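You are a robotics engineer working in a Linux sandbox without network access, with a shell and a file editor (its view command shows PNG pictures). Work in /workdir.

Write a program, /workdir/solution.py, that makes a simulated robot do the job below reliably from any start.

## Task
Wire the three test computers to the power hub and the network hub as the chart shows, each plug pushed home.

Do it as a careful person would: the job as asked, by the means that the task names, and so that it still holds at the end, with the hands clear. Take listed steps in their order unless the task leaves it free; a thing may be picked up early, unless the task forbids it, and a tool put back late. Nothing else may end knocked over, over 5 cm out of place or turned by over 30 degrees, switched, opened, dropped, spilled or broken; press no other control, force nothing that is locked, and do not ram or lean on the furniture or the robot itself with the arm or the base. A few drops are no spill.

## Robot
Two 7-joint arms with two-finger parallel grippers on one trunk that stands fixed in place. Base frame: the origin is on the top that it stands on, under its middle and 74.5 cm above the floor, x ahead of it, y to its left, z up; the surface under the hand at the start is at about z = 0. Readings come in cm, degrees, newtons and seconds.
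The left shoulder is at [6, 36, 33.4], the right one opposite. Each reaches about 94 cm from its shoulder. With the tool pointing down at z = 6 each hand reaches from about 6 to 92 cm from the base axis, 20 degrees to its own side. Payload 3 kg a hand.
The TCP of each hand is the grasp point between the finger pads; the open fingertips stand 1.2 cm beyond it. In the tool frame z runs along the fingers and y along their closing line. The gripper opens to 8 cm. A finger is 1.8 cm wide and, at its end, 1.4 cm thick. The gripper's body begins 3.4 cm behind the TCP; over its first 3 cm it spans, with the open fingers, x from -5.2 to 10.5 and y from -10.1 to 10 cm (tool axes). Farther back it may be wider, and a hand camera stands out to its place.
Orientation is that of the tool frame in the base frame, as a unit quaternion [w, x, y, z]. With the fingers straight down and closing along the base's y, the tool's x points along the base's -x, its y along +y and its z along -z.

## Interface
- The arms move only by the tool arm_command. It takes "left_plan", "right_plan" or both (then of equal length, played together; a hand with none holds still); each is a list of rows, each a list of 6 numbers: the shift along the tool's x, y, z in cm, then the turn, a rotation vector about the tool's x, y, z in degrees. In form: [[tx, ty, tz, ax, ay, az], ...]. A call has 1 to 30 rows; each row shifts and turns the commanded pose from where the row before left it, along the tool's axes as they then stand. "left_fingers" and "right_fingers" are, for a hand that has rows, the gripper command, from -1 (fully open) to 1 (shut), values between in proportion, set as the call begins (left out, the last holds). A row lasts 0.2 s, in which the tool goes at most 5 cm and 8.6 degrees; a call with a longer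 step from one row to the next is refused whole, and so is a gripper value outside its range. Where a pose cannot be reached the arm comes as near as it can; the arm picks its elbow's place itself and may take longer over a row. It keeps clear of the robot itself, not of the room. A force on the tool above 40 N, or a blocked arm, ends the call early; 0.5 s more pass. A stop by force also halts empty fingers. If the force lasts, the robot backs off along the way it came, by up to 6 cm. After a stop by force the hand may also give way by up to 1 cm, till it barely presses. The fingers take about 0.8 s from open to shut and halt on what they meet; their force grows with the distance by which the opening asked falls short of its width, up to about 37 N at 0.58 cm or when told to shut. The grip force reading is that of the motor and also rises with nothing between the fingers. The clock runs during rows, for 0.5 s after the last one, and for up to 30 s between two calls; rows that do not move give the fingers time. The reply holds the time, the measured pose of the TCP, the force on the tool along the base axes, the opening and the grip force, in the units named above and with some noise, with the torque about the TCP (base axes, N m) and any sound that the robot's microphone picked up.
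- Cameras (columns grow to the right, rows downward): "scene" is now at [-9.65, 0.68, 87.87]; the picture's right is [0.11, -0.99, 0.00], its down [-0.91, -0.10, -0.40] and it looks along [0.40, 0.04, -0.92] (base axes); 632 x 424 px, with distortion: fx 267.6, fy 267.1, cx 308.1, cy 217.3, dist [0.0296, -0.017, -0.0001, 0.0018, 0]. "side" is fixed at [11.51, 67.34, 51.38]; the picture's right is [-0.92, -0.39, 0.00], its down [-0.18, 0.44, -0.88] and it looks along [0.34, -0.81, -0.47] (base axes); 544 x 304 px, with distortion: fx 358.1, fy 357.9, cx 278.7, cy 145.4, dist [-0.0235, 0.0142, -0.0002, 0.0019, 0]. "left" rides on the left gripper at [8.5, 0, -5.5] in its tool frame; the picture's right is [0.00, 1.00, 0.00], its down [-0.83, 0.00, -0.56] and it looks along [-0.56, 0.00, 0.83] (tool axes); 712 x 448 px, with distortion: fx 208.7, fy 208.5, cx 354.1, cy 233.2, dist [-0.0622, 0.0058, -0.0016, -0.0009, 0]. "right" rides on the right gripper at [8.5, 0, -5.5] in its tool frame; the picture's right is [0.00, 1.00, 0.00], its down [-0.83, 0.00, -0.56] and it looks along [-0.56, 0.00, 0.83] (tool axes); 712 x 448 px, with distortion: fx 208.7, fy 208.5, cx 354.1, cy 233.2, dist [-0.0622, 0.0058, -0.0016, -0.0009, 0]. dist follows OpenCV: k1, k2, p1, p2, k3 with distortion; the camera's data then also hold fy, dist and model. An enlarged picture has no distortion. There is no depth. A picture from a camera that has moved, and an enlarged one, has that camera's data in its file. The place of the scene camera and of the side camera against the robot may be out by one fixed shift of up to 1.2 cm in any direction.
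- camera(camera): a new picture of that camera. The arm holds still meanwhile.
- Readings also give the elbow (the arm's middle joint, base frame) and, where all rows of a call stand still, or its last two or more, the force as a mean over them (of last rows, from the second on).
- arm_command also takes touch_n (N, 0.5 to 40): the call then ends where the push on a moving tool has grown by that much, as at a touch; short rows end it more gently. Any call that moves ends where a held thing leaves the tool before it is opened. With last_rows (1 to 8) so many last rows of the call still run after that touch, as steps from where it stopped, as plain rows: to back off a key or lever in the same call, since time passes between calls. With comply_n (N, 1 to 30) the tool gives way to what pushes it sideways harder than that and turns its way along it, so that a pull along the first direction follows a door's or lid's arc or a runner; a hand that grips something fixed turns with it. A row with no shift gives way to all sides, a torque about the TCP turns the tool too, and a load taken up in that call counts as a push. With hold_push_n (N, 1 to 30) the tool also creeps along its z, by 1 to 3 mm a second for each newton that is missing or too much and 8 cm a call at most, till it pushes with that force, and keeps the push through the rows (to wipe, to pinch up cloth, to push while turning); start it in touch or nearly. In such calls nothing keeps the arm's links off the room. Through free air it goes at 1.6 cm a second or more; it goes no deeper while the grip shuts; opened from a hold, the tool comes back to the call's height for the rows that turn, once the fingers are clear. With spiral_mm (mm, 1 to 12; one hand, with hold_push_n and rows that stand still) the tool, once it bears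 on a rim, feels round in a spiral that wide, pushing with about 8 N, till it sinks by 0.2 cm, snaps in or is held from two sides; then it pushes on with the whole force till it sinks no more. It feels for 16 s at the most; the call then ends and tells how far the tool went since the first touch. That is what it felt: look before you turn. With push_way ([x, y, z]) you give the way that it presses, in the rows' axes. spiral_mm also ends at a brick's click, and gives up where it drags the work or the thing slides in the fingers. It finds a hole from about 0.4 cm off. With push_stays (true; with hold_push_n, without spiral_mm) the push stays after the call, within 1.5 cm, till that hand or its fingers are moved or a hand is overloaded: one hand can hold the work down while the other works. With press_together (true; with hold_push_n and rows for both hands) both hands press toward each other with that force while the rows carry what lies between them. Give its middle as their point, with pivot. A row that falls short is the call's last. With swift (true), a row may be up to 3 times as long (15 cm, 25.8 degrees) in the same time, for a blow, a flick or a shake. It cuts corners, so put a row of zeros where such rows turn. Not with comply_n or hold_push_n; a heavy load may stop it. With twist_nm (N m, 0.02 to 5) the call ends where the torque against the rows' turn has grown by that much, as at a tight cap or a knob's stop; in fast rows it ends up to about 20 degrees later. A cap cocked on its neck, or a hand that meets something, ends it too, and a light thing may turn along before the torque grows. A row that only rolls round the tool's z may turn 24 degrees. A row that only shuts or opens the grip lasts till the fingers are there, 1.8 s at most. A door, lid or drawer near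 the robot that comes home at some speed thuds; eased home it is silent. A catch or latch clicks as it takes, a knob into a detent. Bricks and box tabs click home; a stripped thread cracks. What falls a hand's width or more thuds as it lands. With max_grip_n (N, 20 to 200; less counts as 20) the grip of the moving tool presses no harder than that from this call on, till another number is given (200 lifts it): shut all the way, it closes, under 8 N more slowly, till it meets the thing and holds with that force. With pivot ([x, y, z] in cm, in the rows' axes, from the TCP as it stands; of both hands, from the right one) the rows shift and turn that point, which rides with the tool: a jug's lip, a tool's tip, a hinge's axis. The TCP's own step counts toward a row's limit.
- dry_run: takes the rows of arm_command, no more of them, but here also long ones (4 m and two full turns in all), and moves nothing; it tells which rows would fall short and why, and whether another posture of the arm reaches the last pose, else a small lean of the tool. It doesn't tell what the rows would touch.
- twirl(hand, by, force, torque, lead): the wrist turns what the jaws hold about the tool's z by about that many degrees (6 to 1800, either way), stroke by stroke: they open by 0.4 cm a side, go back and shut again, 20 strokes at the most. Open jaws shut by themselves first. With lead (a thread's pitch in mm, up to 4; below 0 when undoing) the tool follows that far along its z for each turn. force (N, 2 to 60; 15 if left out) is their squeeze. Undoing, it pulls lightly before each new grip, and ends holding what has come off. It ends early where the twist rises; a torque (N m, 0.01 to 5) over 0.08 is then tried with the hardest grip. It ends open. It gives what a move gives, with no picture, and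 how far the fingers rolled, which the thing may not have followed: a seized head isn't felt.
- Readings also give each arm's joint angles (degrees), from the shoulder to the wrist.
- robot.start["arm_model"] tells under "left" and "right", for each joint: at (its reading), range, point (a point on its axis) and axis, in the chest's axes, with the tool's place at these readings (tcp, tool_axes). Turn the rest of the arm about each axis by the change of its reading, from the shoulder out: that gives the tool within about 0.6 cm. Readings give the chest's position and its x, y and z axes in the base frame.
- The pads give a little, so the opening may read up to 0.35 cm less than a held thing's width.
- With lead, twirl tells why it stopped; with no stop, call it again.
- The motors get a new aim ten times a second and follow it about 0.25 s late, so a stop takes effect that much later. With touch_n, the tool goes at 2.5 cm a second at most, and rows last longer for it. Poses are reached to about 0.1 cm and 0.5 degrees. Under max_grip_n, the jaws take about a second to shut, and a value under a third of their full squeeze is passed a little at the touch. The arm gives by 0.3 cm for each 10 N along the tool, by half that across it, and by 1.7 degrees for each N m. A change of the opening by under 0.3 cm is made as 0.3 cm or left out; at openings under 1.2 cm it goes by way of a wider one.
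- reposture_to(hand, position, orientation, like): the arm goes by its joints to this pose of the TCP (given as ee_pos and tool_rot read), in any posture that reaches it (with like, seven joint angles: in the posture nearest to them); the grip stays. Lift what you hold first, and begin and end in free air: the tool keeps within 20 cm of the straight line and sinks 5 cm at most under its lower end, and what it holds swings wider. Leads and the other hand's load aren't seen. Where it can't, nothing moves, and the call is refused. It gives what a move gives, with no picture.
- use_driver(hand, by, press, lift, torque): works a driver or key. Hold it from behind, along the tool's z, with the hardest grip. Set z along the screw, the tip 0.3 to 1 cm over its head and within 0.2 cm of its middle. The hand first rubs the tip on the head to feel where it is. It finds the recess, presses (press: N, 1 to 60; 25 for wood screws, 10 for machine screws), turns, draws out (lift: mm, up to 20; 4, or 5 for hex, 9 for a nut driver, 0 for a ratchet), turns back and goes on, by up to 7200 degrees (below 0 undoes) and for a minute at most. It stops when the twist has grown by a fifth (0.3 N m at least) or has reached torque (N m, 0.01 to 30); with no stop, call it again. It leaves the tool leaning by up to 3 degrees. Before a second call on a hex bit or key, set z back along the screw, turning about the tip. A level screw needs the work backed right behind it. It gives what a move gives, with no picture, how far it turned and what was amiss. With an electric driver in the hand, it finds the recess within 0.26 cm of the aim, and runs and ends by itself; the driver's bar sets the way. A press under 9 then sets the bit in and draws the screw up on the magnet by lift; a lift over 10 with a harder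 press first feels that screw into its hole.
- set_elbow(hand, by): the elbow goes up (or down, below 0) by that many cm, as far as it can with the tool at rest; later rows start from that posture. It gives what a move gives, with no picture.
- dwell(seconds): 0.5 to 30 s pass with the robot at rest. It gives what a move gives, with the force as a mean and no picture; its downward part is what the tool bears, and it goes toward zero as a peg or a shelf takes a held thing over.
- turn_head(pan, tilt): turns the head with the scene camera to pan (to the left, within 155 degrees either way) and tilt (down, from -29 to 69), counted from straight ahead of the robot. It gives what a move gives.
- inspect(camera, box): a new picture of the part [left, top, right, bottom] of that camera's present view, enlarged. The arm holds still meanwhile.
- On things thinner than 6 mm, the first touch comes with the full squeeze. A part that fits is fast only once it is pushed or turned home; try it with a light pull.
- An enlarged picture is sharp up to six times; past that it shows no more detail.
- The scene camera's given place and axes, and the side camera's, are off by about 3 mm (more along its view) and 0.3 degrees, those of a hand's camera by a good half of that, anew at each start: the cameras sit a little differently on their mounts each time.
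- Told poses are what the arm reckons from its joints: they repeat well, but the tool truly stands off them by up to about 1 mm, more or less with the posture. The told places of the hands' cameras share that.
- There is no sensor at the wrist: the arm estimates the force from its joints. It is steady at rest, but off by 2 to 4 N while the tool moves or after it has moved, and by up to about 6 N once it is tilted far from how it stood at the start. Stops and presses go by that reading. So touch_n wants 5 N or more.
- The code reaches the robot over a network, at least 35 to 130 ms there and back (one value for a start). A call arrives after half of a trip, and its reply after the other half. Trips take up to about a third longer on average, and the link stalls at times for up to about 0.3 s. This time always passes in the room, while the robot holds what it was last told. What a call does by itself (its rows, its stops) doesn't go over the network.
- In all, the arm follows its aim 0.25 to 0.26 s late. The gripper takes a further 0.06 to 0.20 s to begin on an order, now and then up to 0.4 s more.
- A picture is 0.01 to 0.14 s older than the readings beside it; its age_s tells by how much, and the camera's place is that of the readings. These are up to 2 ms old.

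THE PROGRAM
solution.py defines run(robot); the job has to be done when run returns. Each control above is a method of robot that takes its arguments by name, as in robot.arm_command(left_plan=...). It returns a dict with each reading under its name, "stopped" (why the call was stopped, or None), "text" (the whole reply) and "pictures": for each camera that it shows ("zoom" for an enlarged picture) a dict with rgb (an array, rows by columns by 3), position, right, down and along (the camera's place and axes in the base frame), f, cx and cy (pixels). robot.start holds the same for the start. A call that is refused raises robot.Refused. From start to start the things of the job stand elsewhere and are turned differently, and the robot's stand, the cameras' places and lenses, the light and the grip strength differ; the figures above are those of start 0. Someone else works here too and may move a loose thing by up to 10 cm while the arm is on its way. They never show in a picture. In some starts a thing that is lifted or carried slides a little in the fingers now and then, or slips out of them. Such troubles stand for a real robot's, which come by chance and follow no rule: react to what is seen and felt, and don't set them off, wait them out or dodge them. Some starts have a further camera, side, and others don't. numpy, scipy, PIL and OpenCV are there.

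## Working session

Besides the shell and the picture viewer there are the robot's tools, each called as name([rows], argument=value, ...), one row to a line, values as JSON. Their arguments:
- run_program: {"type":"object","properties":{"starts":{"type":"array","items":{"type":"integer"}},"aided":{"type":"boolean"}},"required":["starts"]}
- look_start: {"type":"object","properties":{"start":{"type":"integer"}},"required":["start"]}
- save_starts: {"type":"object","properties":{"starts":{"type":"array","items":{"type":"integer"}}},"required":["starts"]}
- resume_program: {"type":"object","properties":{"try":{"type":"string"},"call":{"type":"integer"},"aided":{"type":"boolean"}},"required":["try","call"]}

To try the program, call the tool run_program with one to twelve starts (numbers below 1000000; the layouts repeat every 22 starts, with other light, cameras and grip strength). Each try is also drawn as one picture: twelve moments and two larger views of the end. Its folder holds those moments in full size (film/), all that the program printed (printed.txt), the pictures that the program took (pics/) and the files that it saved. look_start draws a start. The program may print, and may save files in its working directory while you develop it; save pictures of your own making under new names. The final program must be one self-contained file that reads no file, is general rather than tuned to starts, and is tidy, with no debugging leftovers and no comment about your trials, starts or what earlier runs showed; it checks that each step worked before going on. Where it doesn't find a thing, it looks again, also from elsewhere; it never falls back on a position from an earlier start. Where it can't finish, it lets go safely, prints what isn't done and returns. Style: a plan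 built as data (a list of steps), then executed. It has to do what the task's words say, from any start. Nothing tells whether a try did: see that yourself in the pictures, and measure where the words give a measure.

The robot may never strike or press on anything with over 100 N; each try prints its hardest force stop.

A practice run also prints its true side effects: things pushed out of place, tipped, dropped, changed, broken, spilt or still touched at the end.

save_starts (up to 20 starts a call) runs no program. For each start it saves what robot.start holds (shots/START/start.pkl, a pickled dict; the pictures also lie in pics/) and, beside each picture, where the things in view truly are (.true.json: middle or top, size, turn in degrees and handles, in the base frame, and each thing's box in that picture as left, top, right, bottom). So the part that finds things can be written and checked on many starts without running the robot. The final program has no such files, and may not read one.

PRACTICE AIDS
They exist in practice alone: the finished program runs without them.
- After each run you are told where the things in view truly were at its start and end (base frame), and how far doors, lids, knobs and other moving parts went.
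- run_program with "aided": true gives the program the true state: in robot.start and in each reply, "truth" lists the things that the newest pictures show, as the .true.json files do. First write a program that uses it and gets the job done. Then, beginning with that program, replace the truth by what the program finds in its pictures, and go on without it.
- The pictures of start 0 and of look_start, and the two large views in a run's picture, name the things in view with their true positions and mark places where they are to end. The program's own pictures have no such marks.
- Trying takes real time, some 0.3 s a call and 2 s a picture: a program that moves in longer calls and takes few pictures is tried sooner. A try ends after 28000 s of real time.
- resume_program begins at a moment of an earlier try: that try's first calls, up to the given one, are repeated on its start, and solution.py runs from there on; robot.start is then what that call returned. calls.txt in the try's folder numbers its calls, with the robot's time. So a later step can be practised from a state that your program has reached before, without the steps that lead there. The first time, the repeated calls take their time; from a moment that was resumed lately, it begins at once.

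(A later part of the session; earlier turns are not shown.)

View /workdir/tmp/m_scene0.png

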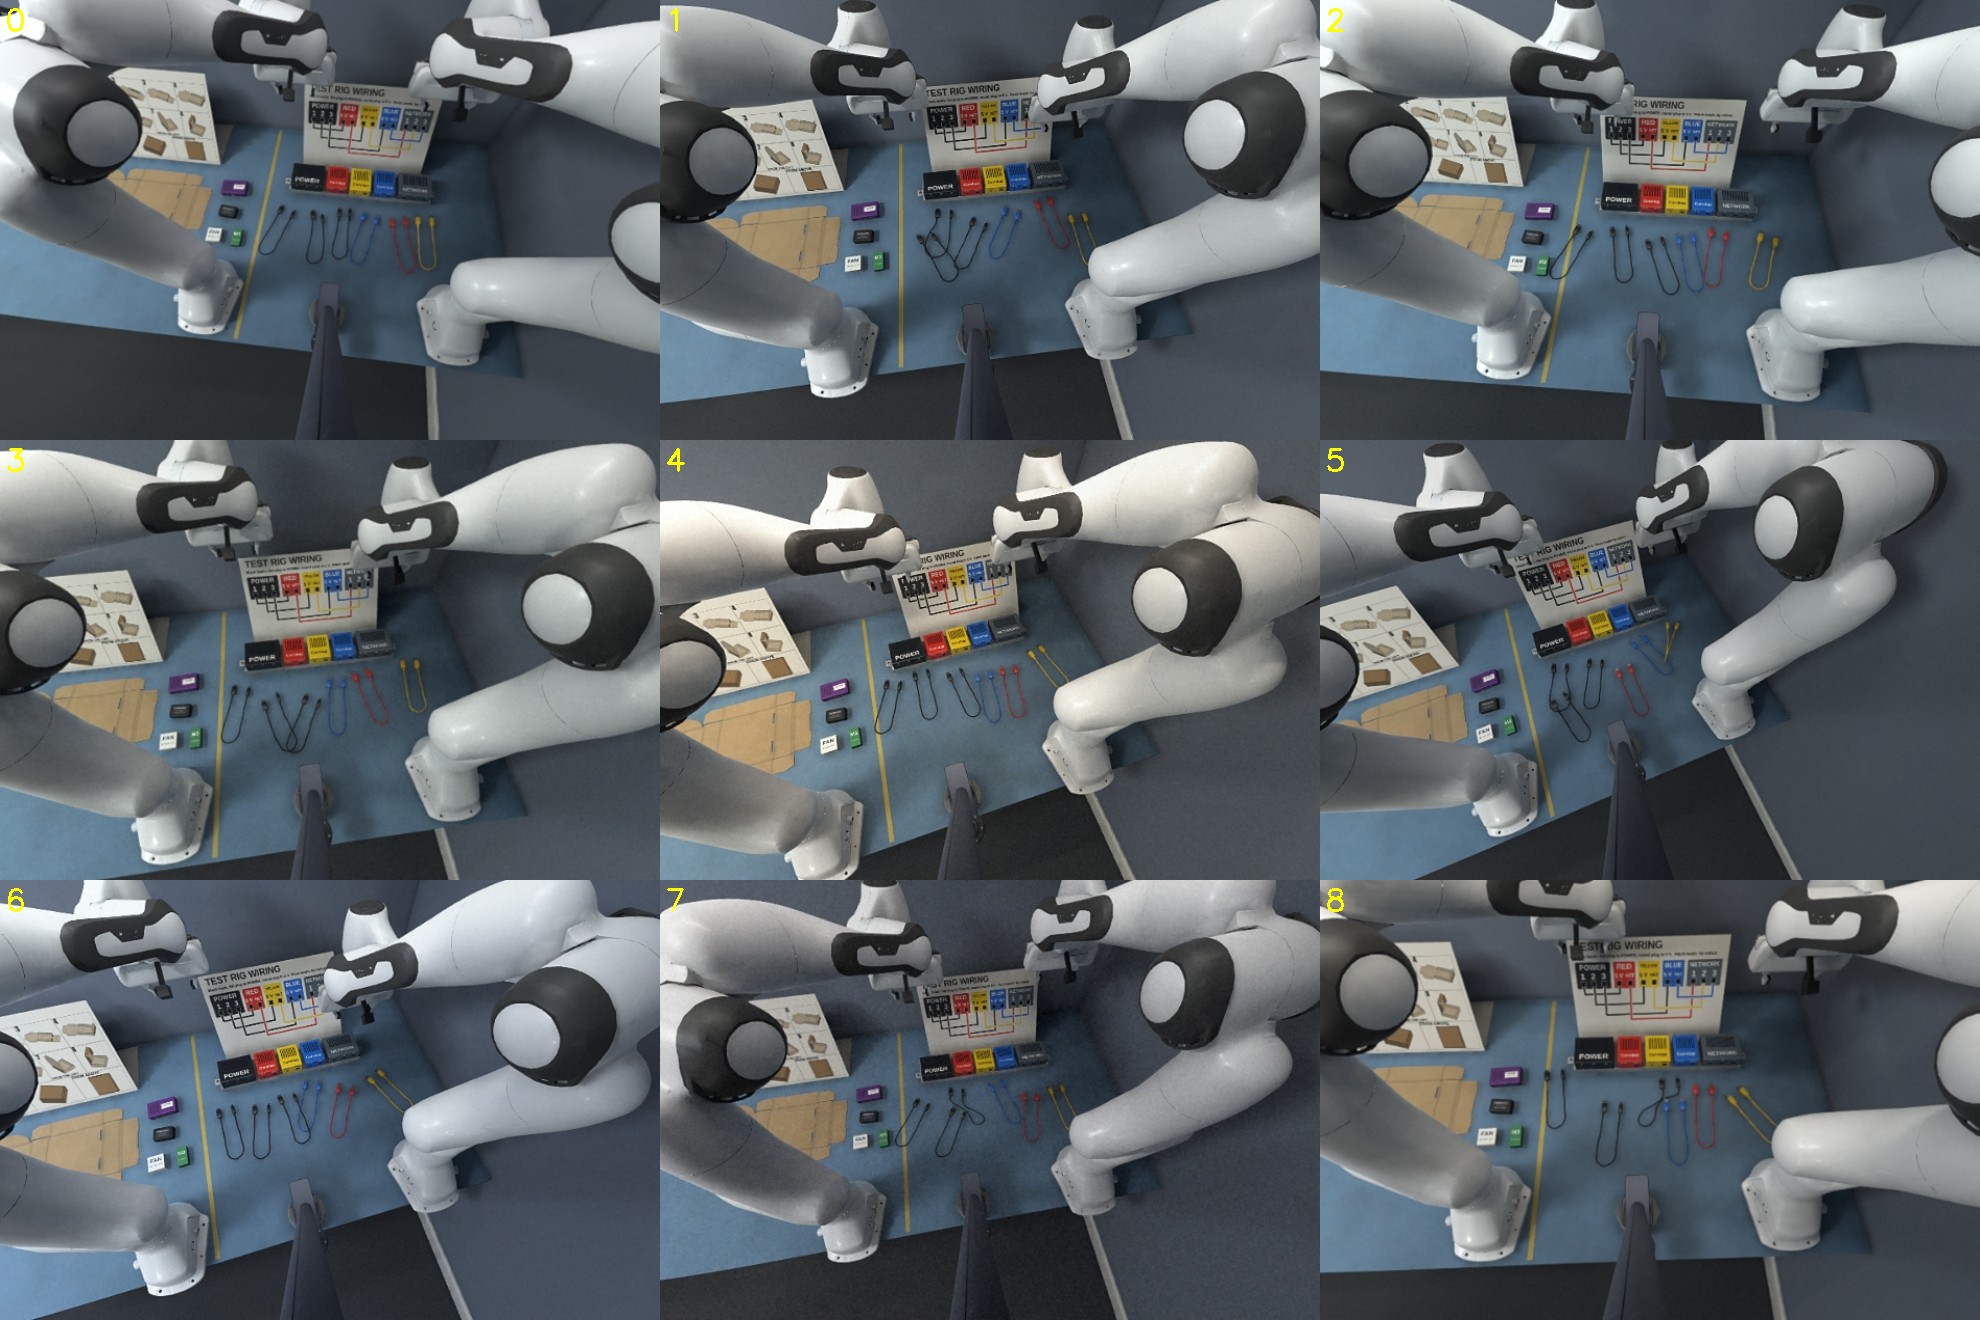

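View /workdir/tmp/m_scene1.png

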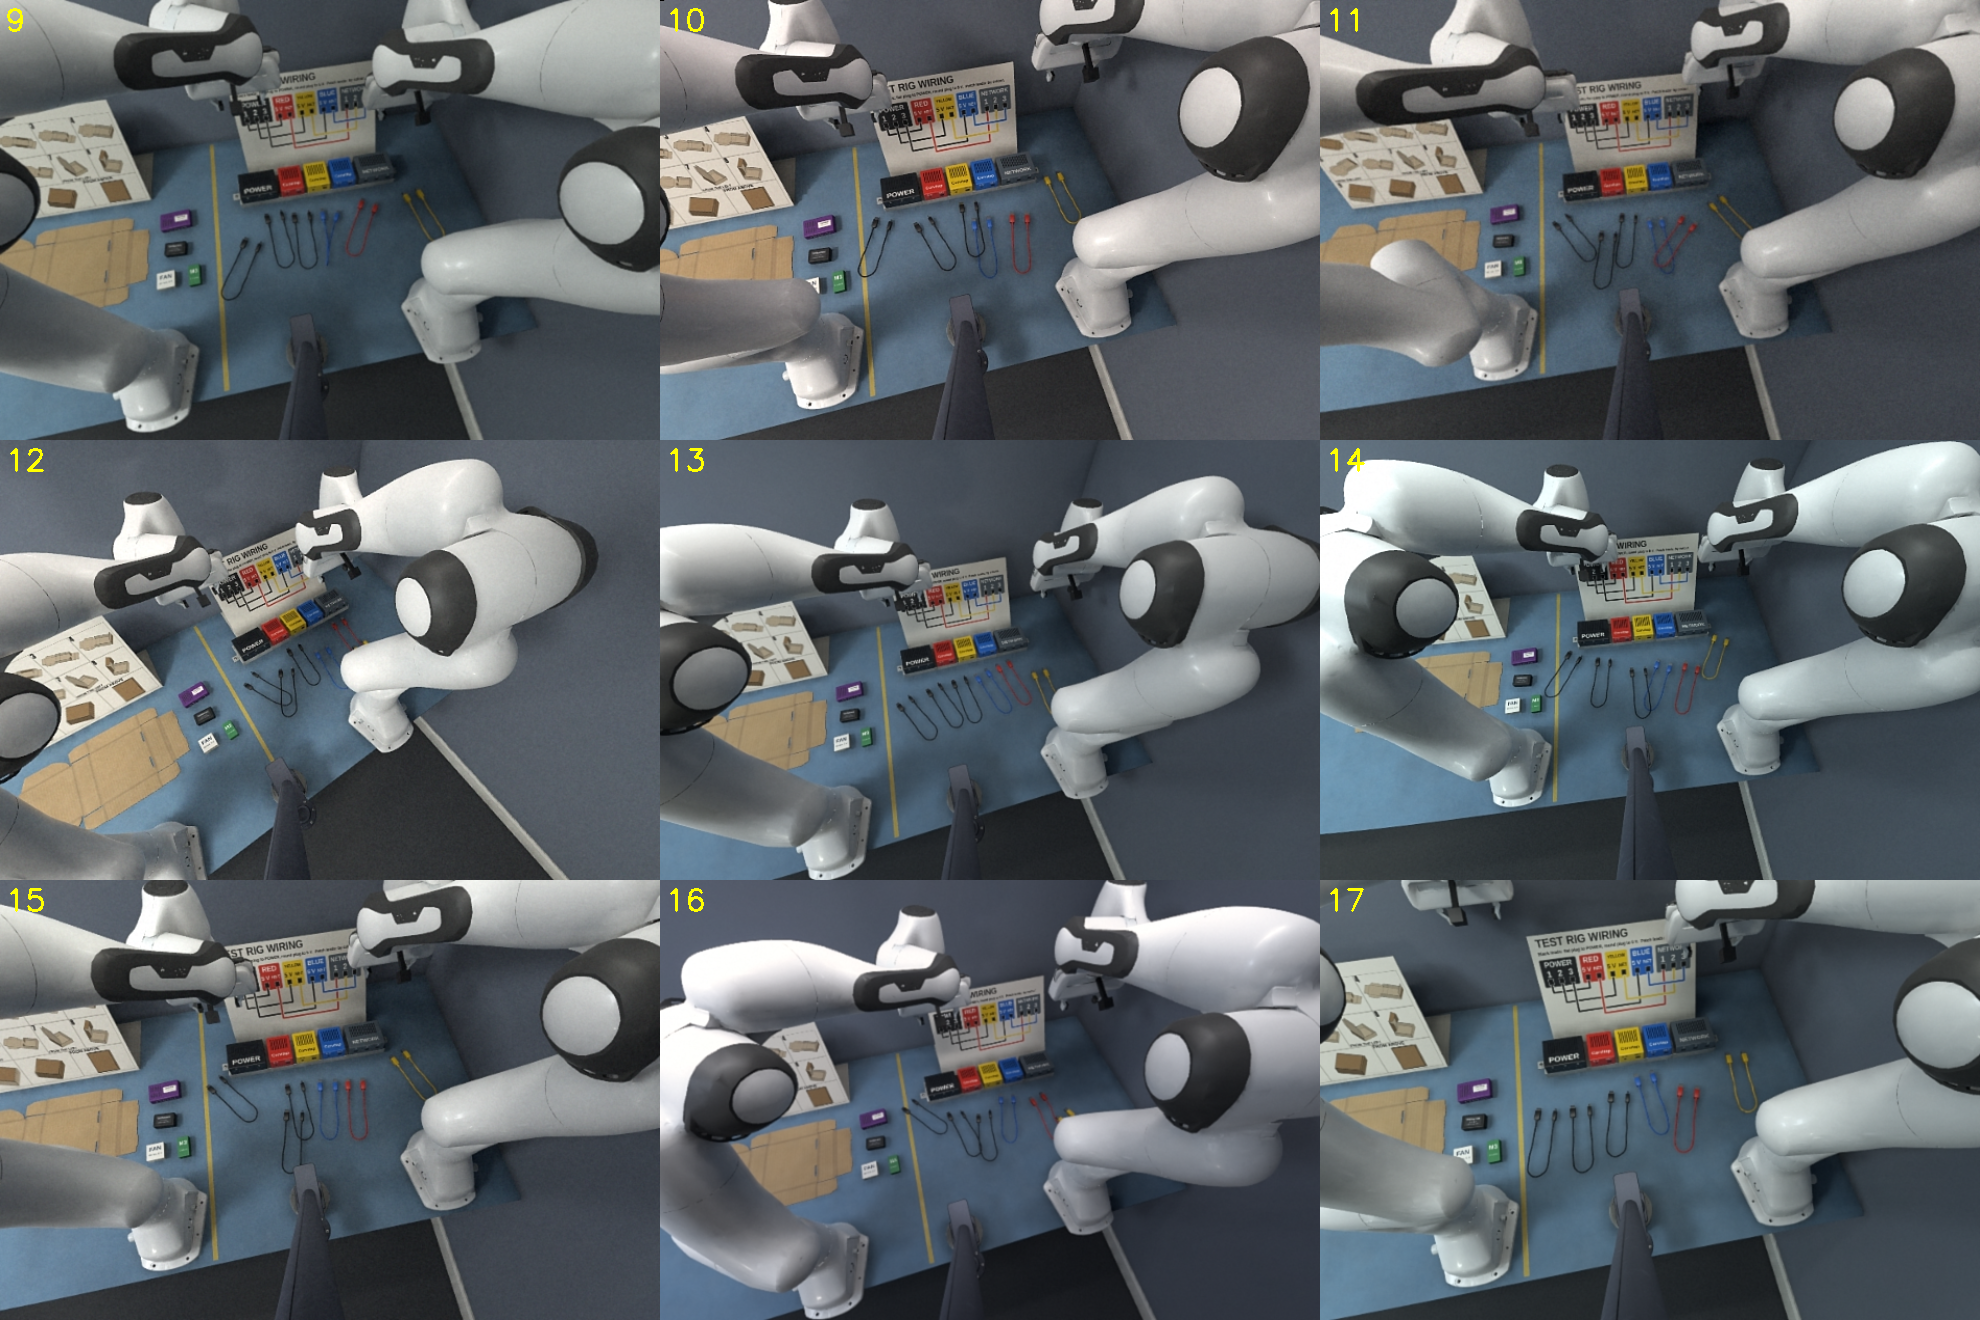

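View /workdir/tmp/m_scene2.png

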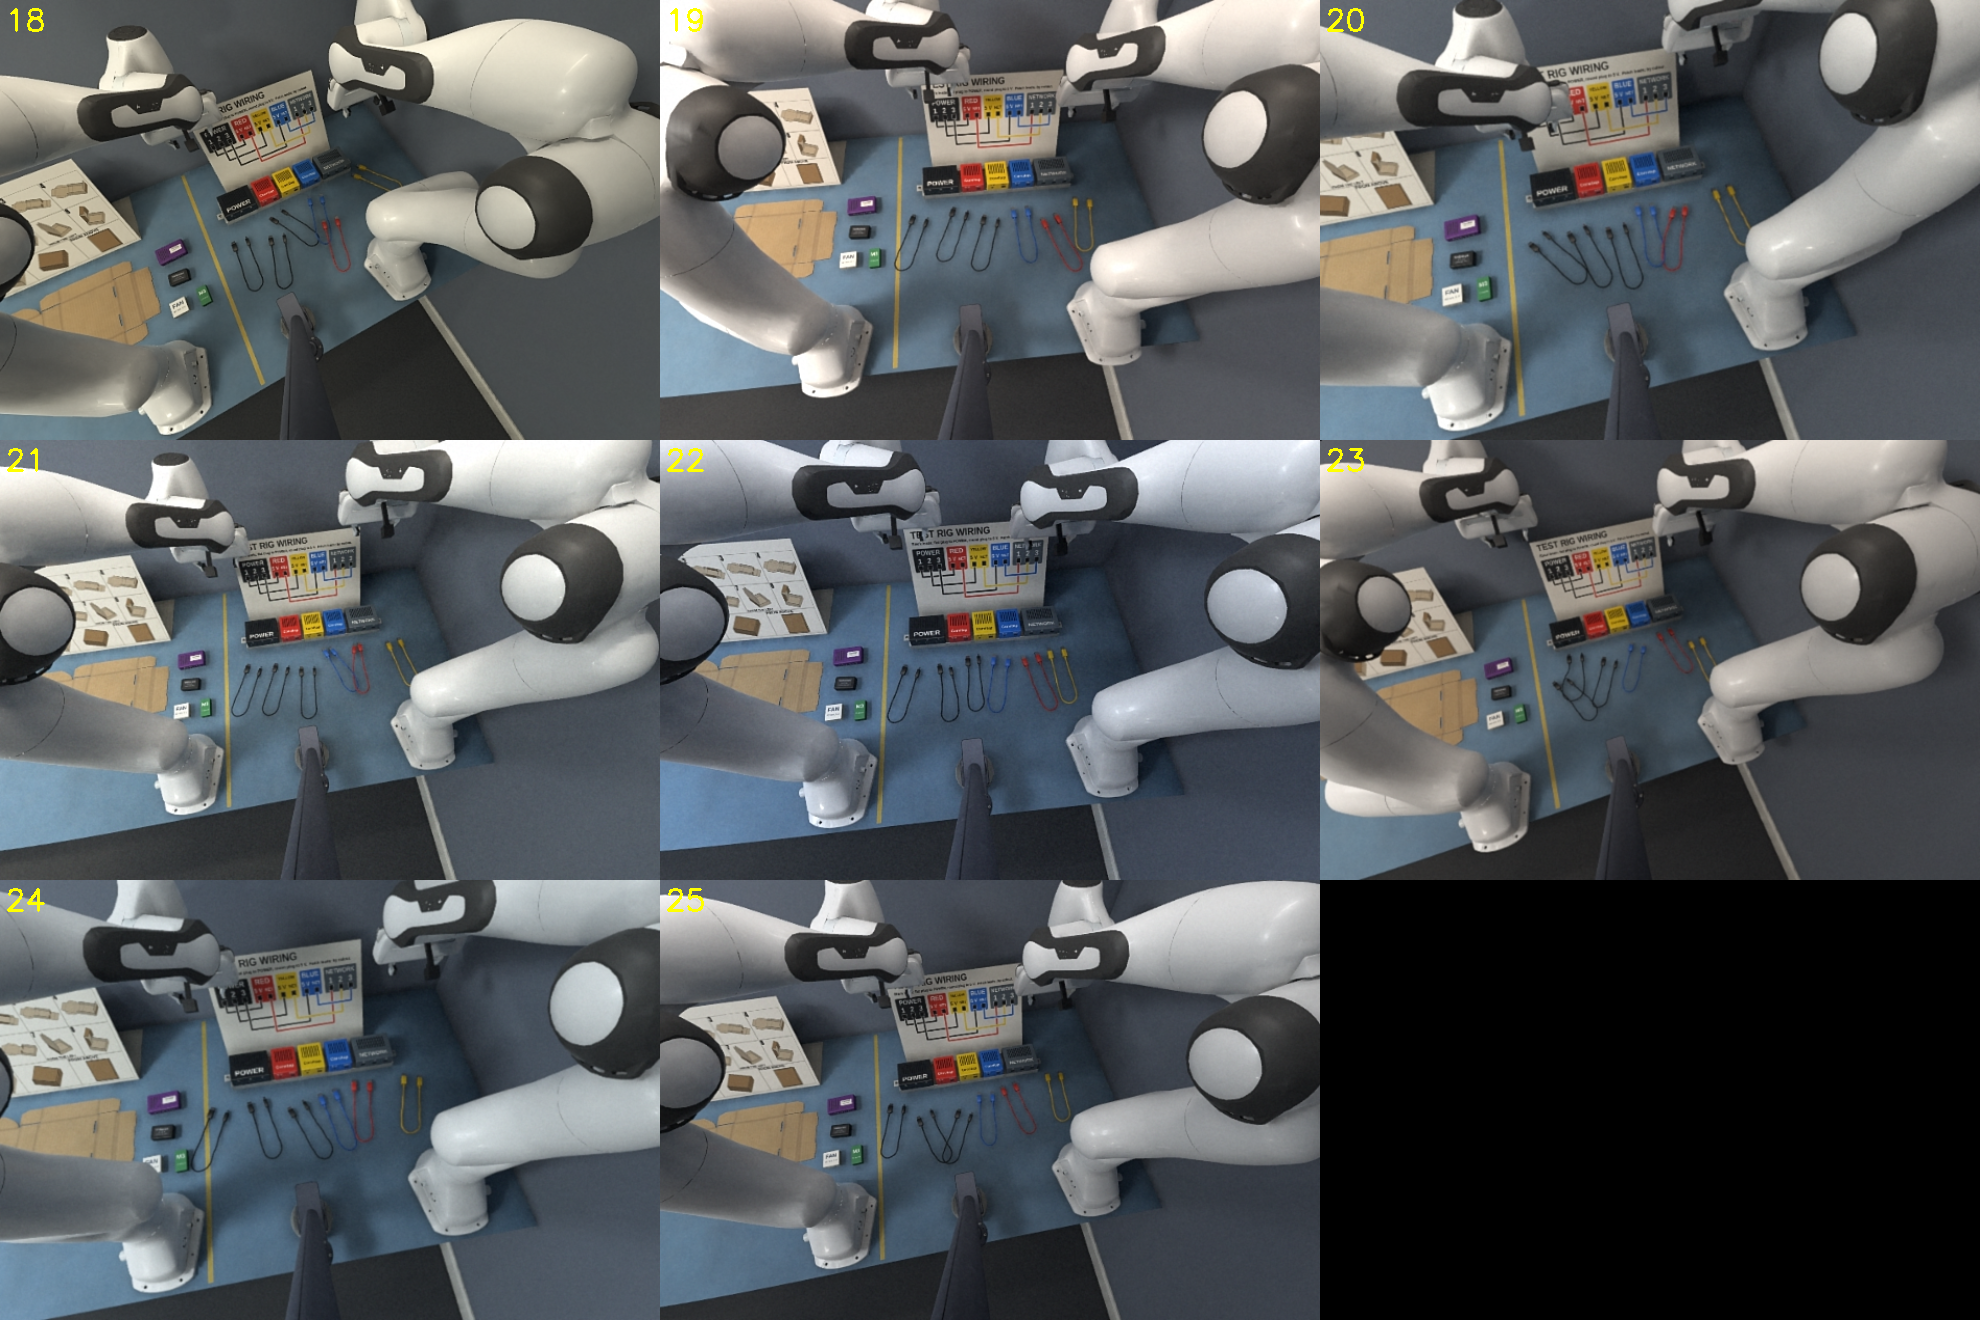

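```bash
cd /workdir; cat > tmp/tab.py <<'E'
import json,glob
for i in range(23):
    seen={}
    for c in ['scene','side','left','right']:
        try: t=json.load(open(f'shots/{i}/pics/000_{c}.true.json'))
        except: continue
        for th in t['things']:
            seen[(th['name'],tuple(th['centre']))]=th
    print('---',i, set(k[0] for k in seen)-{'power lead','flat power plug','round power plug','red patch lead','red patch plug','yellow patch lead','yellow patch plug','blue patch lead','blue patch plug'})
    print('  '.join(f"{k[0][:4]}{list(k[1])}{int(th['yaw'])}/{th['tilt']}" for k,th in seen.items() if 'plug' in k[0]))
E
python3 tmp/tab.py
cat > solution.py <<'E'
import numpy as np, pickle
from scipy.spatial.transform import Rotation as Rot
def quat2R(q): return Rot.from_quat([q[1],q[2],q[3],q[0]]).as_matrix()
class A:
    def __init__(s,robot):
        s.r=robot; s.last=robot.start
    def pose(s,h): return np.array(s.last[h+'_ee_pos']),quat2R(s.last[h+'_tool_rot'])
    def rows(s,h,p,R,step=4.0,ang=8):
        p0,R0=s.pose(h)
        rv=Rot.from_matrix(R0.T@R).as_rotvec()
        n=int(max(1,np.ceil(np.linalg.norm(p-p0)/step),np.ceil(np.degrees(np.linalg.norm(rv))/ang)))
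        out=[];Rc=R0
        for i in range(n):
            out.append(list(Rc.T@(p-p0)/n)+list(np.degrees(rv)/n)); Rc=Rc@Rot.from_rotvec(rv/n).as_matrix()
        return out
    def go(s,h,p,R,**k):
        s.last=s.r.arm_command(**{h+'_plan':s.rows(h,np.array(p,float),R)},**k)
        print(s.last['text'], list(s.last['pictures']))
D=np.array([[-1,0,0],[0,1,0],[0,0,-1.]])
def tool(yaw=0,pitch=0):
    return Rot.from_euler('z',yaw,degrees=True).as_matrix()@Rot.from_euler('y',-pitch,degrees=True).as_matrix()@D
def run(robot):
    a=A(robot)
    a.go('left',[40,35,35],tool())
    a.go('right',[40,-35,35],tool())
    robot.camera(camera='scene')
    r=robot.inspect(camera='scene',box=[280,70,440,170]); print(r['text']); print({k:(v if k!='rgb' else v.shape) for k,v in r['pictures']['zoom'].items()})
    robot.inspect(camera='scene',box=[270,145,430,205])
    robot.inspect(camera='scene',box=[240,185,430,275])
    a.go('right',[30,-10,20],tool())
    robot.camera(camera='right')
    a.go('right',[30,-10,10],tool(0,20))
    robot.camera(camera='right')
    a.go('right',[33,-10,5],tool(0,20))
    robot.camera(camera='right')
    r=robot.inspect(camera='right',box=[200,100,500,280]); print(r['text']); print({k:(v if k!='rgb' else v.shape) for k,v in r['pictures']['zoom'].items()})
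E
```

```text
--- 0 set()
flat[32.9, 19.6, 0.5]-108/90  roun[31.5, 15.2, 0.6]-108/90  flat[32.1, 8.2, 0.5]-85/90  roun[31.1, 4.7, 0.6]-81/90  flat[33.9, -0.8, 0.5]-91/90  roun[34.3, -4.4, 0.6]-91/90  red [32.1, -19.0, 0.6]-79/90  red [33.0, -23.5, 0.6]-79/90  yell[34.0, -27.5, 0.6]-88/90  yell[34.1, -32.1, 0.6]-88/90
--- 1 set()
flat[32.0, 14.2, 0.5]-65/90  roun[32.3, 9.6, 0.6]-58/90  flat[40.9, 8.4, 0.5]-99/90  roun[40.1, 3.8, 0.6]-99/90  flat[36.3, -2.9, 0.5]-117/90  roun[34.0, -6.8, 0.6]-120/90  red [40.2, -25.7, 0.6]-81/90  red [41.0, -30.2, 0.6]-81/90  yell[33.4, -35.4, 0.6]-88/90  yell[33.6, -40.0, 0.6]-88/90
--- 2 set()
flat[33.7, 24.2, 0.5]-112/90  roun[32.0, 19.9, 0.6]-112/90  flat[33.5, 12.6, 0.5]-79/90  roun[34.4, 8.1, 0.6]-79/90  flat[30.0, 1.0, 0.5]-69/90  roun[31.6, -3.3, 0.6]-70/90  red [35.6, -18.3, 0.6]-101/90  red [34.7, -22.8, 0.6]-101/90  yell[35.1, -33.4, 0.6]-107/90  yell[33.7, -37.8, 0.6]-107/90
--- 3 set()
flat[35.1, 21.4, 0.5]-103/90  roun[34.1, 17.0, 0.6]-103/90  flat[28.6, 11.9, 0.5]-77/90  roun[30.8, 7.6, 0.6]-78/90  flat[29.1, -0.7, 0.5]-115/90  roun[27.1, -4.6, 0.6]-118/90  red [34.8, -17.7, 0.6]-79/90  red [35.7, -22.2, 0.6]-79/90  yell[37.6, -34.2, 0.6]-95/90  yell[37.1, -38.8, 0.6]-95/90
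--- 4 set()
flat[41.4, 15.7, 0.5]-111/90  roun[39.8, 11.4, 0.6]-111/90  flat[41.8, 5.8, 0.5]-91/90  roun[41.7, 1.2, 0.6]-91/90  flat[38.0, -5.7, 0.5]-82/90  roun[38.7, -10.2, 0.6]-82/90  red [34.9, -24.0, 0.6]-99/90  red [34.1, -28.5, 0.6]-99/90  yell[38.5, -36.2, 0.6]-76/90  yell[39.6, -40.7, 0.6]-76/90
--- 5 set()
flat[22.6, 16.9, 0.5]-74/90  roun[23.9, 12.5, 0.6]-74/90  flat[35.5, 14.1, 0.5]-107/90  roun[34.2, 9.7, 0.6]-107/90  flat[32.9, 1.7, 0.5]-113/90  roun[31.1, -2.6, 0.6]-113/90  red [25.2, -6.9, 0.6]-88/90  red [25.4, -11.5, 0.6]-88/90  yell[37.3, -31.1, 0.7]-134/90  yell[35.8, -34.4, 0.8]-44/84
--- 6 set()
flat[37.5, 19.8, 0.5]-86/90  roun[37.8, 15.2, 0.6]-86/90  flat[35.7, 8.5, 0.5]-101/90  roun[34.9, 4.0, 0.6]-101/90  flat[37.0, -0.7, 0.5]-80/90  roun[36.6, -5.5, 0.6]-83/88  red [35.8, -20.4, 0.6]-118/90  red [33.7, -24.5, 0.6]-118/90  yell[35.9, -32.2, 0.6]-67/90  yell[37.7, -36.4, 0.6]-67/90
--- 7 set()
flat[37.9, 15.5, 0.5]-121/90  roun[35.6, 11.6, 0.6]-121/90  flat[32.1, 2.8, 0.5]-119/90  roun[30.0, -1.0, 0.6]-117/91  flat[40.3, 2.4, 0.5]-100/90  roun[39.5, -2.1, 0.6]-100/90  red [33.8, -24.4, 0.6]-103/90  red [32.8, -28.9, 0.6]-103/90  yell[34.4, -34.6, 0.6]-84/90  yell[34.9, -39.2, 0.6]-84/90
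--- 8 set()
flat[39.6, 25.5, 0.5]-85/90  roun[40.0, 20.9, 0.6]-85/90  flat[29.0, 8.6, 0.5]-97/90  roun[28.4, 4.0, 0.6]-97/90  flat[36.0, -8.1, 0.5]-87/90  roun[36.2, -12.7, 0.6]-88/90  red [33.9, -17.6, 0.6]-94/90  red [33.6, -22.2, 0.6]-94/90  yell[30.1, -27.4, 0.6]-56/90  yell[32.7, -31.2, 0.6]-56/90
--- 9 set()
flat[33.1, 13.0, 0.5]-119/90  roun[30.9, 9.0, 0.6]-119/90  flat[39.8, 5.1, 0.5]-85/90  roun[40.2, 0.5, 0.6]-85/90  flat[38.5, -3.0, 0.5]-92/90  roun[38.3, -7.6, 0.6]-92/90  red [39.4, -24.1, 0.6]-121/90  red [37.1, -27.9, 0.6]-122/90  yell[38.9, -38.7, 0.6]-80/90  yell[39.6, -43.3, 0.6]-81/90
--- 10 set()
flat[37.2, 21.0, 0.5]-113/90  roun[35.4, 16.8, 0.6]-113/90  flat[32.7, 8.3, 0.5]-71/90  roun[34.2, 4.0, 0.6]-71/90  flat[36.4, -6.0, 0.5]-94/90  roun[36.1, -10.5, 0.6]-94/90  red [29.4, -20.3, 0.6]-103/90  red [28.3, -24.8, 0.6]-103/90  yell[40.2, -35.1, 0.6]-84/90  yell[40.7, -39.7, 0.6]-84/90
--- 11 set()
flat[33.0, 20.4, 0.5]-58/90  roun[35.4, 16.5, 0.6]-58/90  flat[27.3, 6.7, 0.5]-103/90  roun[26.3, 2.2, 0.6]-103/90  flat[32.8, -0.6, 0.5]-103/90  roun[31.8, -5.1, 0.6]-103/90  red [29.5, -19.9, 0.6]-131/88  red [26.3, -23.0, 0.6]-136/90  yell[32.7, -31.2, 0.6]-62/90  yell[34.9, -35.3, 0.6]-62/90
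--- 12 set()
flat[36.6, -5.1, 0.5]-67/90  roun[39.5, -9.3, 0.6]-68/90  flat[34.7, -16.9, 0.5]-118/87  roun[32.7, -21.0, 0.6]-117/90  flat[40.5, -24.6, 0.5]-94/90  roun[40.2, -29.2, 0.6]-94/90  red [41.1, -46.0, 0.6]-96/90  red [40.6, -50.5, 0.6]-96/90  yell[26.9, -46.4, 0.6]-86/89  yell[27.3, -51.0, 0.6]-86/90
--- 13 set()
flat[33.6, 15.2, 0.5]-63/90  roun[35.7, 11.1, 0.6]-63/90  flat[36.4, 4.4, 0.5]-70/90  roun[38.0, 0.1, 0.6]-70/90  flat[37.6, -5.0, 0.5]-82/90  roun[38.2, -9.5, 0.6]-82/90  red [39.8, -23.0, 0.6]-79/90  red [40.7, -27.5, 0.6]-79/90  yell[33.4, -34.9, 0.6]-89/90  yell[33.5, -39.5, 0.6]-89/90
--- 14 set()
flat[38.4, 21.5, 0.5]-122/90  roun[36.0, 17.6, 0.6]-122/90  flat[34.2, 10.9, 0.5]-101/90  roun[33.4, 6.4, 0.6]-101/90  flat[28.5, -1.2, 0.5]-90/90  roun[28.3, -6.0, 0.6]-90/88  red [28.8, -20.3, 0.6]-113/90  red [27.0, -24.6, 0.6]-113/90  yell[39.2, -33.6, 0.6]-119/90  yell[36.9, -37.6, 0.6]-119/90
--- 15 set()
flat[37.7, 23.4, 0.5]-54/90  roun[40.4, 19.7, 0.6]-54/90  flat[24.7, 2.6, 0.5]-102/90  roun[23.5, -1.9, 0.6]-103/87  flat[33.1, 0.8, 0.5]-88/90  roun[33.2, -3.8, 0.6]-88/90  red [31.1, -17.4, 0.6]-100/90  red [30.3, -21.9, 0.6]-100/90  yell[36.6, -33.7, 0.6]-70/90  yell[38.1, -38.1, 0.6]-70/90
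--- 16 set()
flat[45.0, 10.5, 0.5]-52/90  roun[47.9, 6.9, 0.6]-52/90  flat[38.3, -4.0, 0.5]-78/90  roun[37.9, -8.8, 0.6]-74/89  flat[34.8, -13.5, 0.5]-104/90  roun[35.4, -18.0, 0.6]-100/90  red [36.3, -34.7, 0.6]-77/90  red [37.3, -39.2, 0.6]-77/90  yell[26.4, -41.5, 0.6]-63/90  yell[28.5, -45.6, 0.6]-63/90
--- 17 set()
flat[29.3, 20.7, 0.5]-103/90  roun[28.3, 16.2, 0.6]-103/90  flat[28.3, 11.3, 0.5]-94/90  roun[28.0, 6.7, 0.6]-94/90  flat[30.9, 0.5, 0.5]-102/90  roun[30.0, -4.0, 0.6]-102/90  red [29.5, -18.7, 0.6]-108/90  red [28.0, -23.1, 0.6]-108/90  yell[37.1, -34.8, 0.6]-94/90  yell[36.8, -39.4, 0.6]-94/90
--- 18 set()
flat[31.7, 8.3, 0.5]-93/90  roun[31.4, 3.7, 0.6]-93/90  flat[28.0, -3.2, 0.5]-106/90  roun[26.8, -7.7, 0.6]-106/90  flat[34.5, -7.5, 0.5]-61/90  roun[35.9, -12.0, 0.6]-60/90  red [24.9, -21.9, 0.7]-104/87  red [23.9, -26.5, 0.6]-103/90  yell[37.0, -42.3, 0.6]-54/90  yell[39.8, -46.0, 0.6]-54/90
--- 19 set()
flat[38.0, 16.2, 0.5]-110/90  roun[36.4, 11.9, 0.6]-110/90  flat[39.4, 3.3, 0.5]-112/90  roun[37.7, -0.9, 0.6]-112/90  flat[35.6, -6.3, 0.5]-109/90  roun[34.1, -10.6, 0.6]-109/90  red [32.5, -25.4, 0.6]-75/90  red [33.7, -29.8, 0.6]-75/90  yell[39.3, -36.7, 0.6]-101/90  yell[38.4, -41.2, 0.6]-101/90
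--- 20 set()
flat[29.5, 18.8, 0.5]-54/90  roun[32.3, 15.1, 0.6]-54/90  flat[30.1, 8.7, 0.5]-73/90  roun[31.4, 4.3, 0.6]-73/90  flat[28.9, -1.5, 0.5]-85/90  roun[29.4, -6.1, 0.6]-85/90  red [31.2, -19.8, 0.6]-122/88  red [31.1, -23.4, 0.6]-111/90  yell[34.2, -33.7, 0.6]-85/90  yell[34.6, -38.2, 0.6]-85/90
--- 21 set()
flat[32.8, 18.2, 0.5]-113/90  roun[31.1, 13.9, 0.6]-113/90  flat[31.5, 8.5, 0.5]-111/90  roun[29.9, 4.2, 0.6]-111/90  flat[28.6, -0.5, 0.5]-97/90  roun[28.1, -5.1, 0.6]-97/90  red [34.5, -20.7, 0.6]-105/90  red [34.9, -23.0, 0.6]-91/90  yell[33.7, -33.6, 0.6]-82/90  yell[34.3, -38.1, 0.6]-82/90
--- 22 set()
flat[32.9, 19.6, 0.5]-108/90  roun[31.5, 15.2, 0.6]-108/90  flat[32.1, 8.2, 0.5]-85/90  roun[31.1, 4.7, 0.6]-81/90  flat[33.9, -0.8, 0.5]-91/90  roun[34.3, -4.4, 0.6]-91/90  red [32.1, -19.0, 0.6]-79/90  red [33.0, -23.5, 0.6]-79/90  yell[34.0, -27.5, 0.6]-88/90  yell[34.1, -32.1, 0.6]-88/90
```

run_program(starts=[0], aided=true)

```text
start 0: the program ran to its end; ended at 10 s after 13 calls; force stops 0; side effects: none; picture: runs/003_start0/film.png
truly, at the start (base frame, cm): power lead middle [22.8, 20.4, 0.3]; flat power plug middle [32.9, 19.6, 0.5], turned -108.0 degrees; round power plug middle [31.5, 15.2, 0.6], turned -108.0 degrees; power lead middle [21.8, 5.9, 0.3]; flat power plug middle [32.1, 8.2, 0.5], turned -85.0 degrees; round power plug middle [31.1, 4.7, 0.6], turned -81.0 degrees; power lead middle [24.3, -2.3, 0.3]; flat power plug middle [33.9, -0.8, 0.5], turned -91.0 degrees; round power plug middle [34.3, -4.4, 0.6], turned -91.0 degrees; red patch lead middle [22.7, -23.2, 0.3]; red patch plug middle [32.1, -19.0, 0.6], turned -79.0 degrees; red patch plug middle [33.0, -23.5, 0.6], turned -79.0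 degrees; yellow patch lead middle [24.0, -30.2, 0.3]; yellow patch plug middle [34.0, -27.5, 0.6], turned -88.0 degrees; yellow patch plug middle [34.1, -32.1, 0.6], turned -88.0 degrees; blue patch lead middle [23.2, -9.1, 0.3]
truly, at the end (base frame, cm): power lead middle [22.8, 20.4, 0.3]; flat power plug middle [32.9, 19.6, 0.5], turned -108.0 degrees; round power plug middle [31.5, 15.2, 0.6], turned -108.0 degrees; power lead middle [21.8, 5.9, 0.3]; flat power plug middle [32.1, 8.2, 0.5], turned -85.0 degrees; round power plug middle [31.1, 4.7, 0.6], turned -81.0 degrees; power lead middle [24.3, -2.3, 0.3]; flat power plug middle [33.9, -0.8, 0.5], turned -91.0 degrees; round power plug middle [34.3, -4.4, 0.6], turned -91.0 degrees; red patch lead middle [22.7, -23.2, 0.3]; red patch plug middle [32.1, -19.0, 0.6], turned -79.0 degrees; red patch plug middle [33.0, -23.5, 0.6], turned -79.0 degrees; yellow patch lead middle [24.0, -30.2, 0.3]; yellow patch plug middle [34.0, -27.5, 0.6], turned -88.0 degrees; yellow patch plug middle [34.1, -32.1, 0.6], turned -88.0 degrees; blue patch lead middle [23.2, -9.1, 0.3]
01
left_finger_force: 0.1
left_joint angles: [9.2, -38.9, -6.7, 151.8, -4.6, 67.0, 5.8]
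left_elbow: [-7.2, 39.11, 63.09]
right_ee_pos: [29.79, -10.09, 19.96]
right_tool_rot: [-0.003, -0.002, 1.0, -0.003]
right_wrist_force: [0.2, -0.4, 1.9]
right_ft_torque: [0.26, -0.07, 0.14]
right_grip_width: 8.01
right_finger_force: 0.0
right_joint angles: [21.6, -23.5, 28.9, 162.5, 17.4, 40.2, 34.6]
right_elbow: [-1.0, -34.5, 65.3]
right joints allow a turn about the tool's z of: [110.0, -300.0]
chest position: [-0.0, -0.0, 33.38]
chest axes: [[1.0, 0.0001, 0.0], [-0.0001, 1.0, 0.0], [0.0, 0.0, 1.0]]
head pan, tilt: [6.1, 66.3] []
t: 8.3
left_ee_pos: [40.04, 34.99, 34.98]
left_tool_rot: [0.0, 0.0, 1.0, 0.0]
left_wrist_force: [-0.4, -1.0, 0.6]
left_ft_torque: [0.01, -0.22, 0.09]
left_grip_width: 8.01
left_finger_force: 0.0
left_joint angles: [9.2, -38.9, -6.7, 151.8, -4.6, 67.0, 5.8]
left_elbow: [-7.2, 39.11, 63.09]
right_ee_pos: [30.13, -9.99, 10.07]
right_tool_rot: [0.175, 0.002, 0.985, 0.002]
right_wrist_force: [0.3, 2.2, 1.3]
right_ft_torque: [-0.09, -0.02, 0.07]
right_grip_width: 8.01
right_finger_force: 0.0
right_joint angles: [-37.0, -17.3, 90.8, 170.4, -17.9, -2.7, 74.0]
right_elbow: [3.41, -23.7, 63.5]
right joints allow a turn about the tool's z of: [110.0, -40.0]
chest position: [-0.0, -0.0, 33.38]
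chest axes: [[1.0, 0.0, 0.0], [0.0, 1.0, 0.0], [0.0, 0.0, 1.0]]
head pan, tilt: [6.1, 66.3] []
t: 9.5
left_ee_pos: [40.03, 34.98, 34.99]
left_tool_rot: [0.001, 0.0, 1.0, 0.0]
left_wrist_force: [-0.5, -1.4, 0.6]
left_ft_torque: [0.08, -0.23, 0.09]
left_grip_width: 8.01
left_finger_force: 0.2
left_joint angles: [9.2, -39.0, -6.7, 151.8, -4.6, 66.9, 5.8]
left_elbow: [-7.2, 39.11, 63.09]
right_ee_pos: [32.9, -9.99, 4.94]
right_tool_rot: [0.173, -0.003, 0.985, 0.001]
right_wrist_force: [0.8, 1.3, 1.0]
right_ft_torque: [-0.02, 0.19, 0.03]
right_grip_width: 8.01
right_finger_force: 0.1
right_joint angles: [-76.3, -26.2, 126.0, 164.2, -21.5, -13.2, 76.2]
right_elbow: [8.11, -16.6, 59.62]
right joints allow a turn about the tool's z of: [110.0, -340.0]
chest position: [-0.0, -0.0, 33.38]
chest axes: [[1.0, 0.0, 0.0], [0.0, 1.0, 0.0], [0.0, 0.0, 1.0]]
head pan, tilt: [6.1, 66.3] []
2.24 times; it has an f, cx and cy of its own
{'position': array([ 23.05, -10.03,   7.28]), 'right': array([-0.005 ,  1.    ,  0.0023]), 'down': array([0.5868, 0.0011, 0.8097]), 'along': array([ 0.8097,  0.0054, -0.5868]), 'f': 467.8, 'cx': 365.2, 'cy': 327.5, 'age_s': 0.042, 'rgb': (449, 712, 3)}
```

```bash
cd /workdir; ls -R runs/003_start0; cat runs/003_start0/calls.txt; head -c 1500 runs/003_start0/printed.txt
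```

```text
runs/003_start0:
calls.txt
film
film.png
pics
printed.txt
solution.py

runs/003_start0/film:
00_0s.png
01_0s.png
02_4s.png
03_4s.png
04_4s.png
05_4s.png
06_10s.png
07_10s.png
08_10s.png
09_10s.png
10_10s.png
11_10s.png

runs/003_start0/pics:
000_left.json
000_left.png
000_right.json
000_right.png
000_scene.json
000_scene.png
000_side.json
000_side.png
003_scene.json
003_scene.png
004_zoom.json
004_zoom.png
005_zoom.json
005_zoom.png
006_zoom.json
006_zoom.png
008_right.json
008_right.png
010_right.json
010_right.png
013_right.json
013_right.png
014_zoom.json
014_zoom.png
1 2.0 s arm_command
2 3.6 s arm_command
3 3.7 s camera
4 3.9 s inspect
5 4.0 s inspect
6 4.2 s inspect
7 6.6 s arm_command
8 6.7 s camera
9 8.3 s arm_command
10 8.4 s camera
11 9.5 s arm_command
12 9.7 s camera
13 9.8 s inspect
t: 2.0
left_ee_pos: [39.93, 34.98, 34.99]
left_tool_rot: [0.001, 0.0, 1.0, -0.002]
left_wrist_force: [0.1, 0.3, 0.6]
left_ft_torque: [-0.07, -0.22, 0.11]
left_grip_width: 8.01
left_finger_force: 0.1
left_joint angles: [9.3, -39.2, -6.8, 152.0, -4.5, 66.9, 5.7]
left_elbow: [-7.32, 39.22, 63.09]
right_ee_pos: [49.7, -23.65, 34.54]
right_tool_rot: [0.002, 0.001, 1.0, 0.001]
right_wrist_force: [-1.0, 0.9, 3.0]
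right_ft_torque: [0.0, -0.17, -0.08]
right_grip_width: 8.01
right_finger_force: 0.1
right_joint angles: [7.3, -16.9, 7.9, 134.9, 2.7, 61.7, 13.8]
right_elbow: [4.47, -34.98, 66.0]
left joints allow a turn about the tool's z of: [270.0, -170.0]
chest position: [-0.0, -0.0, 33.38]
chest axes: [[1.0, 0.0, 0.0], [0.0, 1.0, 0.0], [0.0, 0.0, 1.0]]
head pan, tilt: [6.1, 66.3] []
t: 3.6
left_ee_pos: [40.03, 34.97, 34.98]
left_tool_rot: [0.0, 0.0, 1.0, 0.0]
left_wrist_force: [0.1, -0.7, 0.0]
left_ft_torque: [-0.03, -0.19, 0.07]
left_grip_width: 8.01
left_finger_force: 0.0
left_joint angles: [9.3, -38.9, -6.7, 151.8, -4.6, 67.0, 5.8]
left_elbow: [-7.08, 39.1, 63.1]
right_ee_pos: [39.94, -34.99, 35.02]
right_tool_rot: [0.003, 0.002, 1.0, 0.001]
right_wrist_force: [1.0, 0.9, 1.7]
right_ft_torque: [0.23, 0.3, 0.12]
right_grip_width: 8.01
right_finger_force: 0.0
right_joint angles: [2.6, -39.0, -0.8, 152.1, -0.5, 66.6, 2.3]
right_elbow: [-7.49, -36.69, 63.11]
right joints allow a turn about the tool's z of: [170.0, -270.0]
chest position: [-0.01, -0.0, 33.38]
chest axes: [[1.0, -0.0002, 
```

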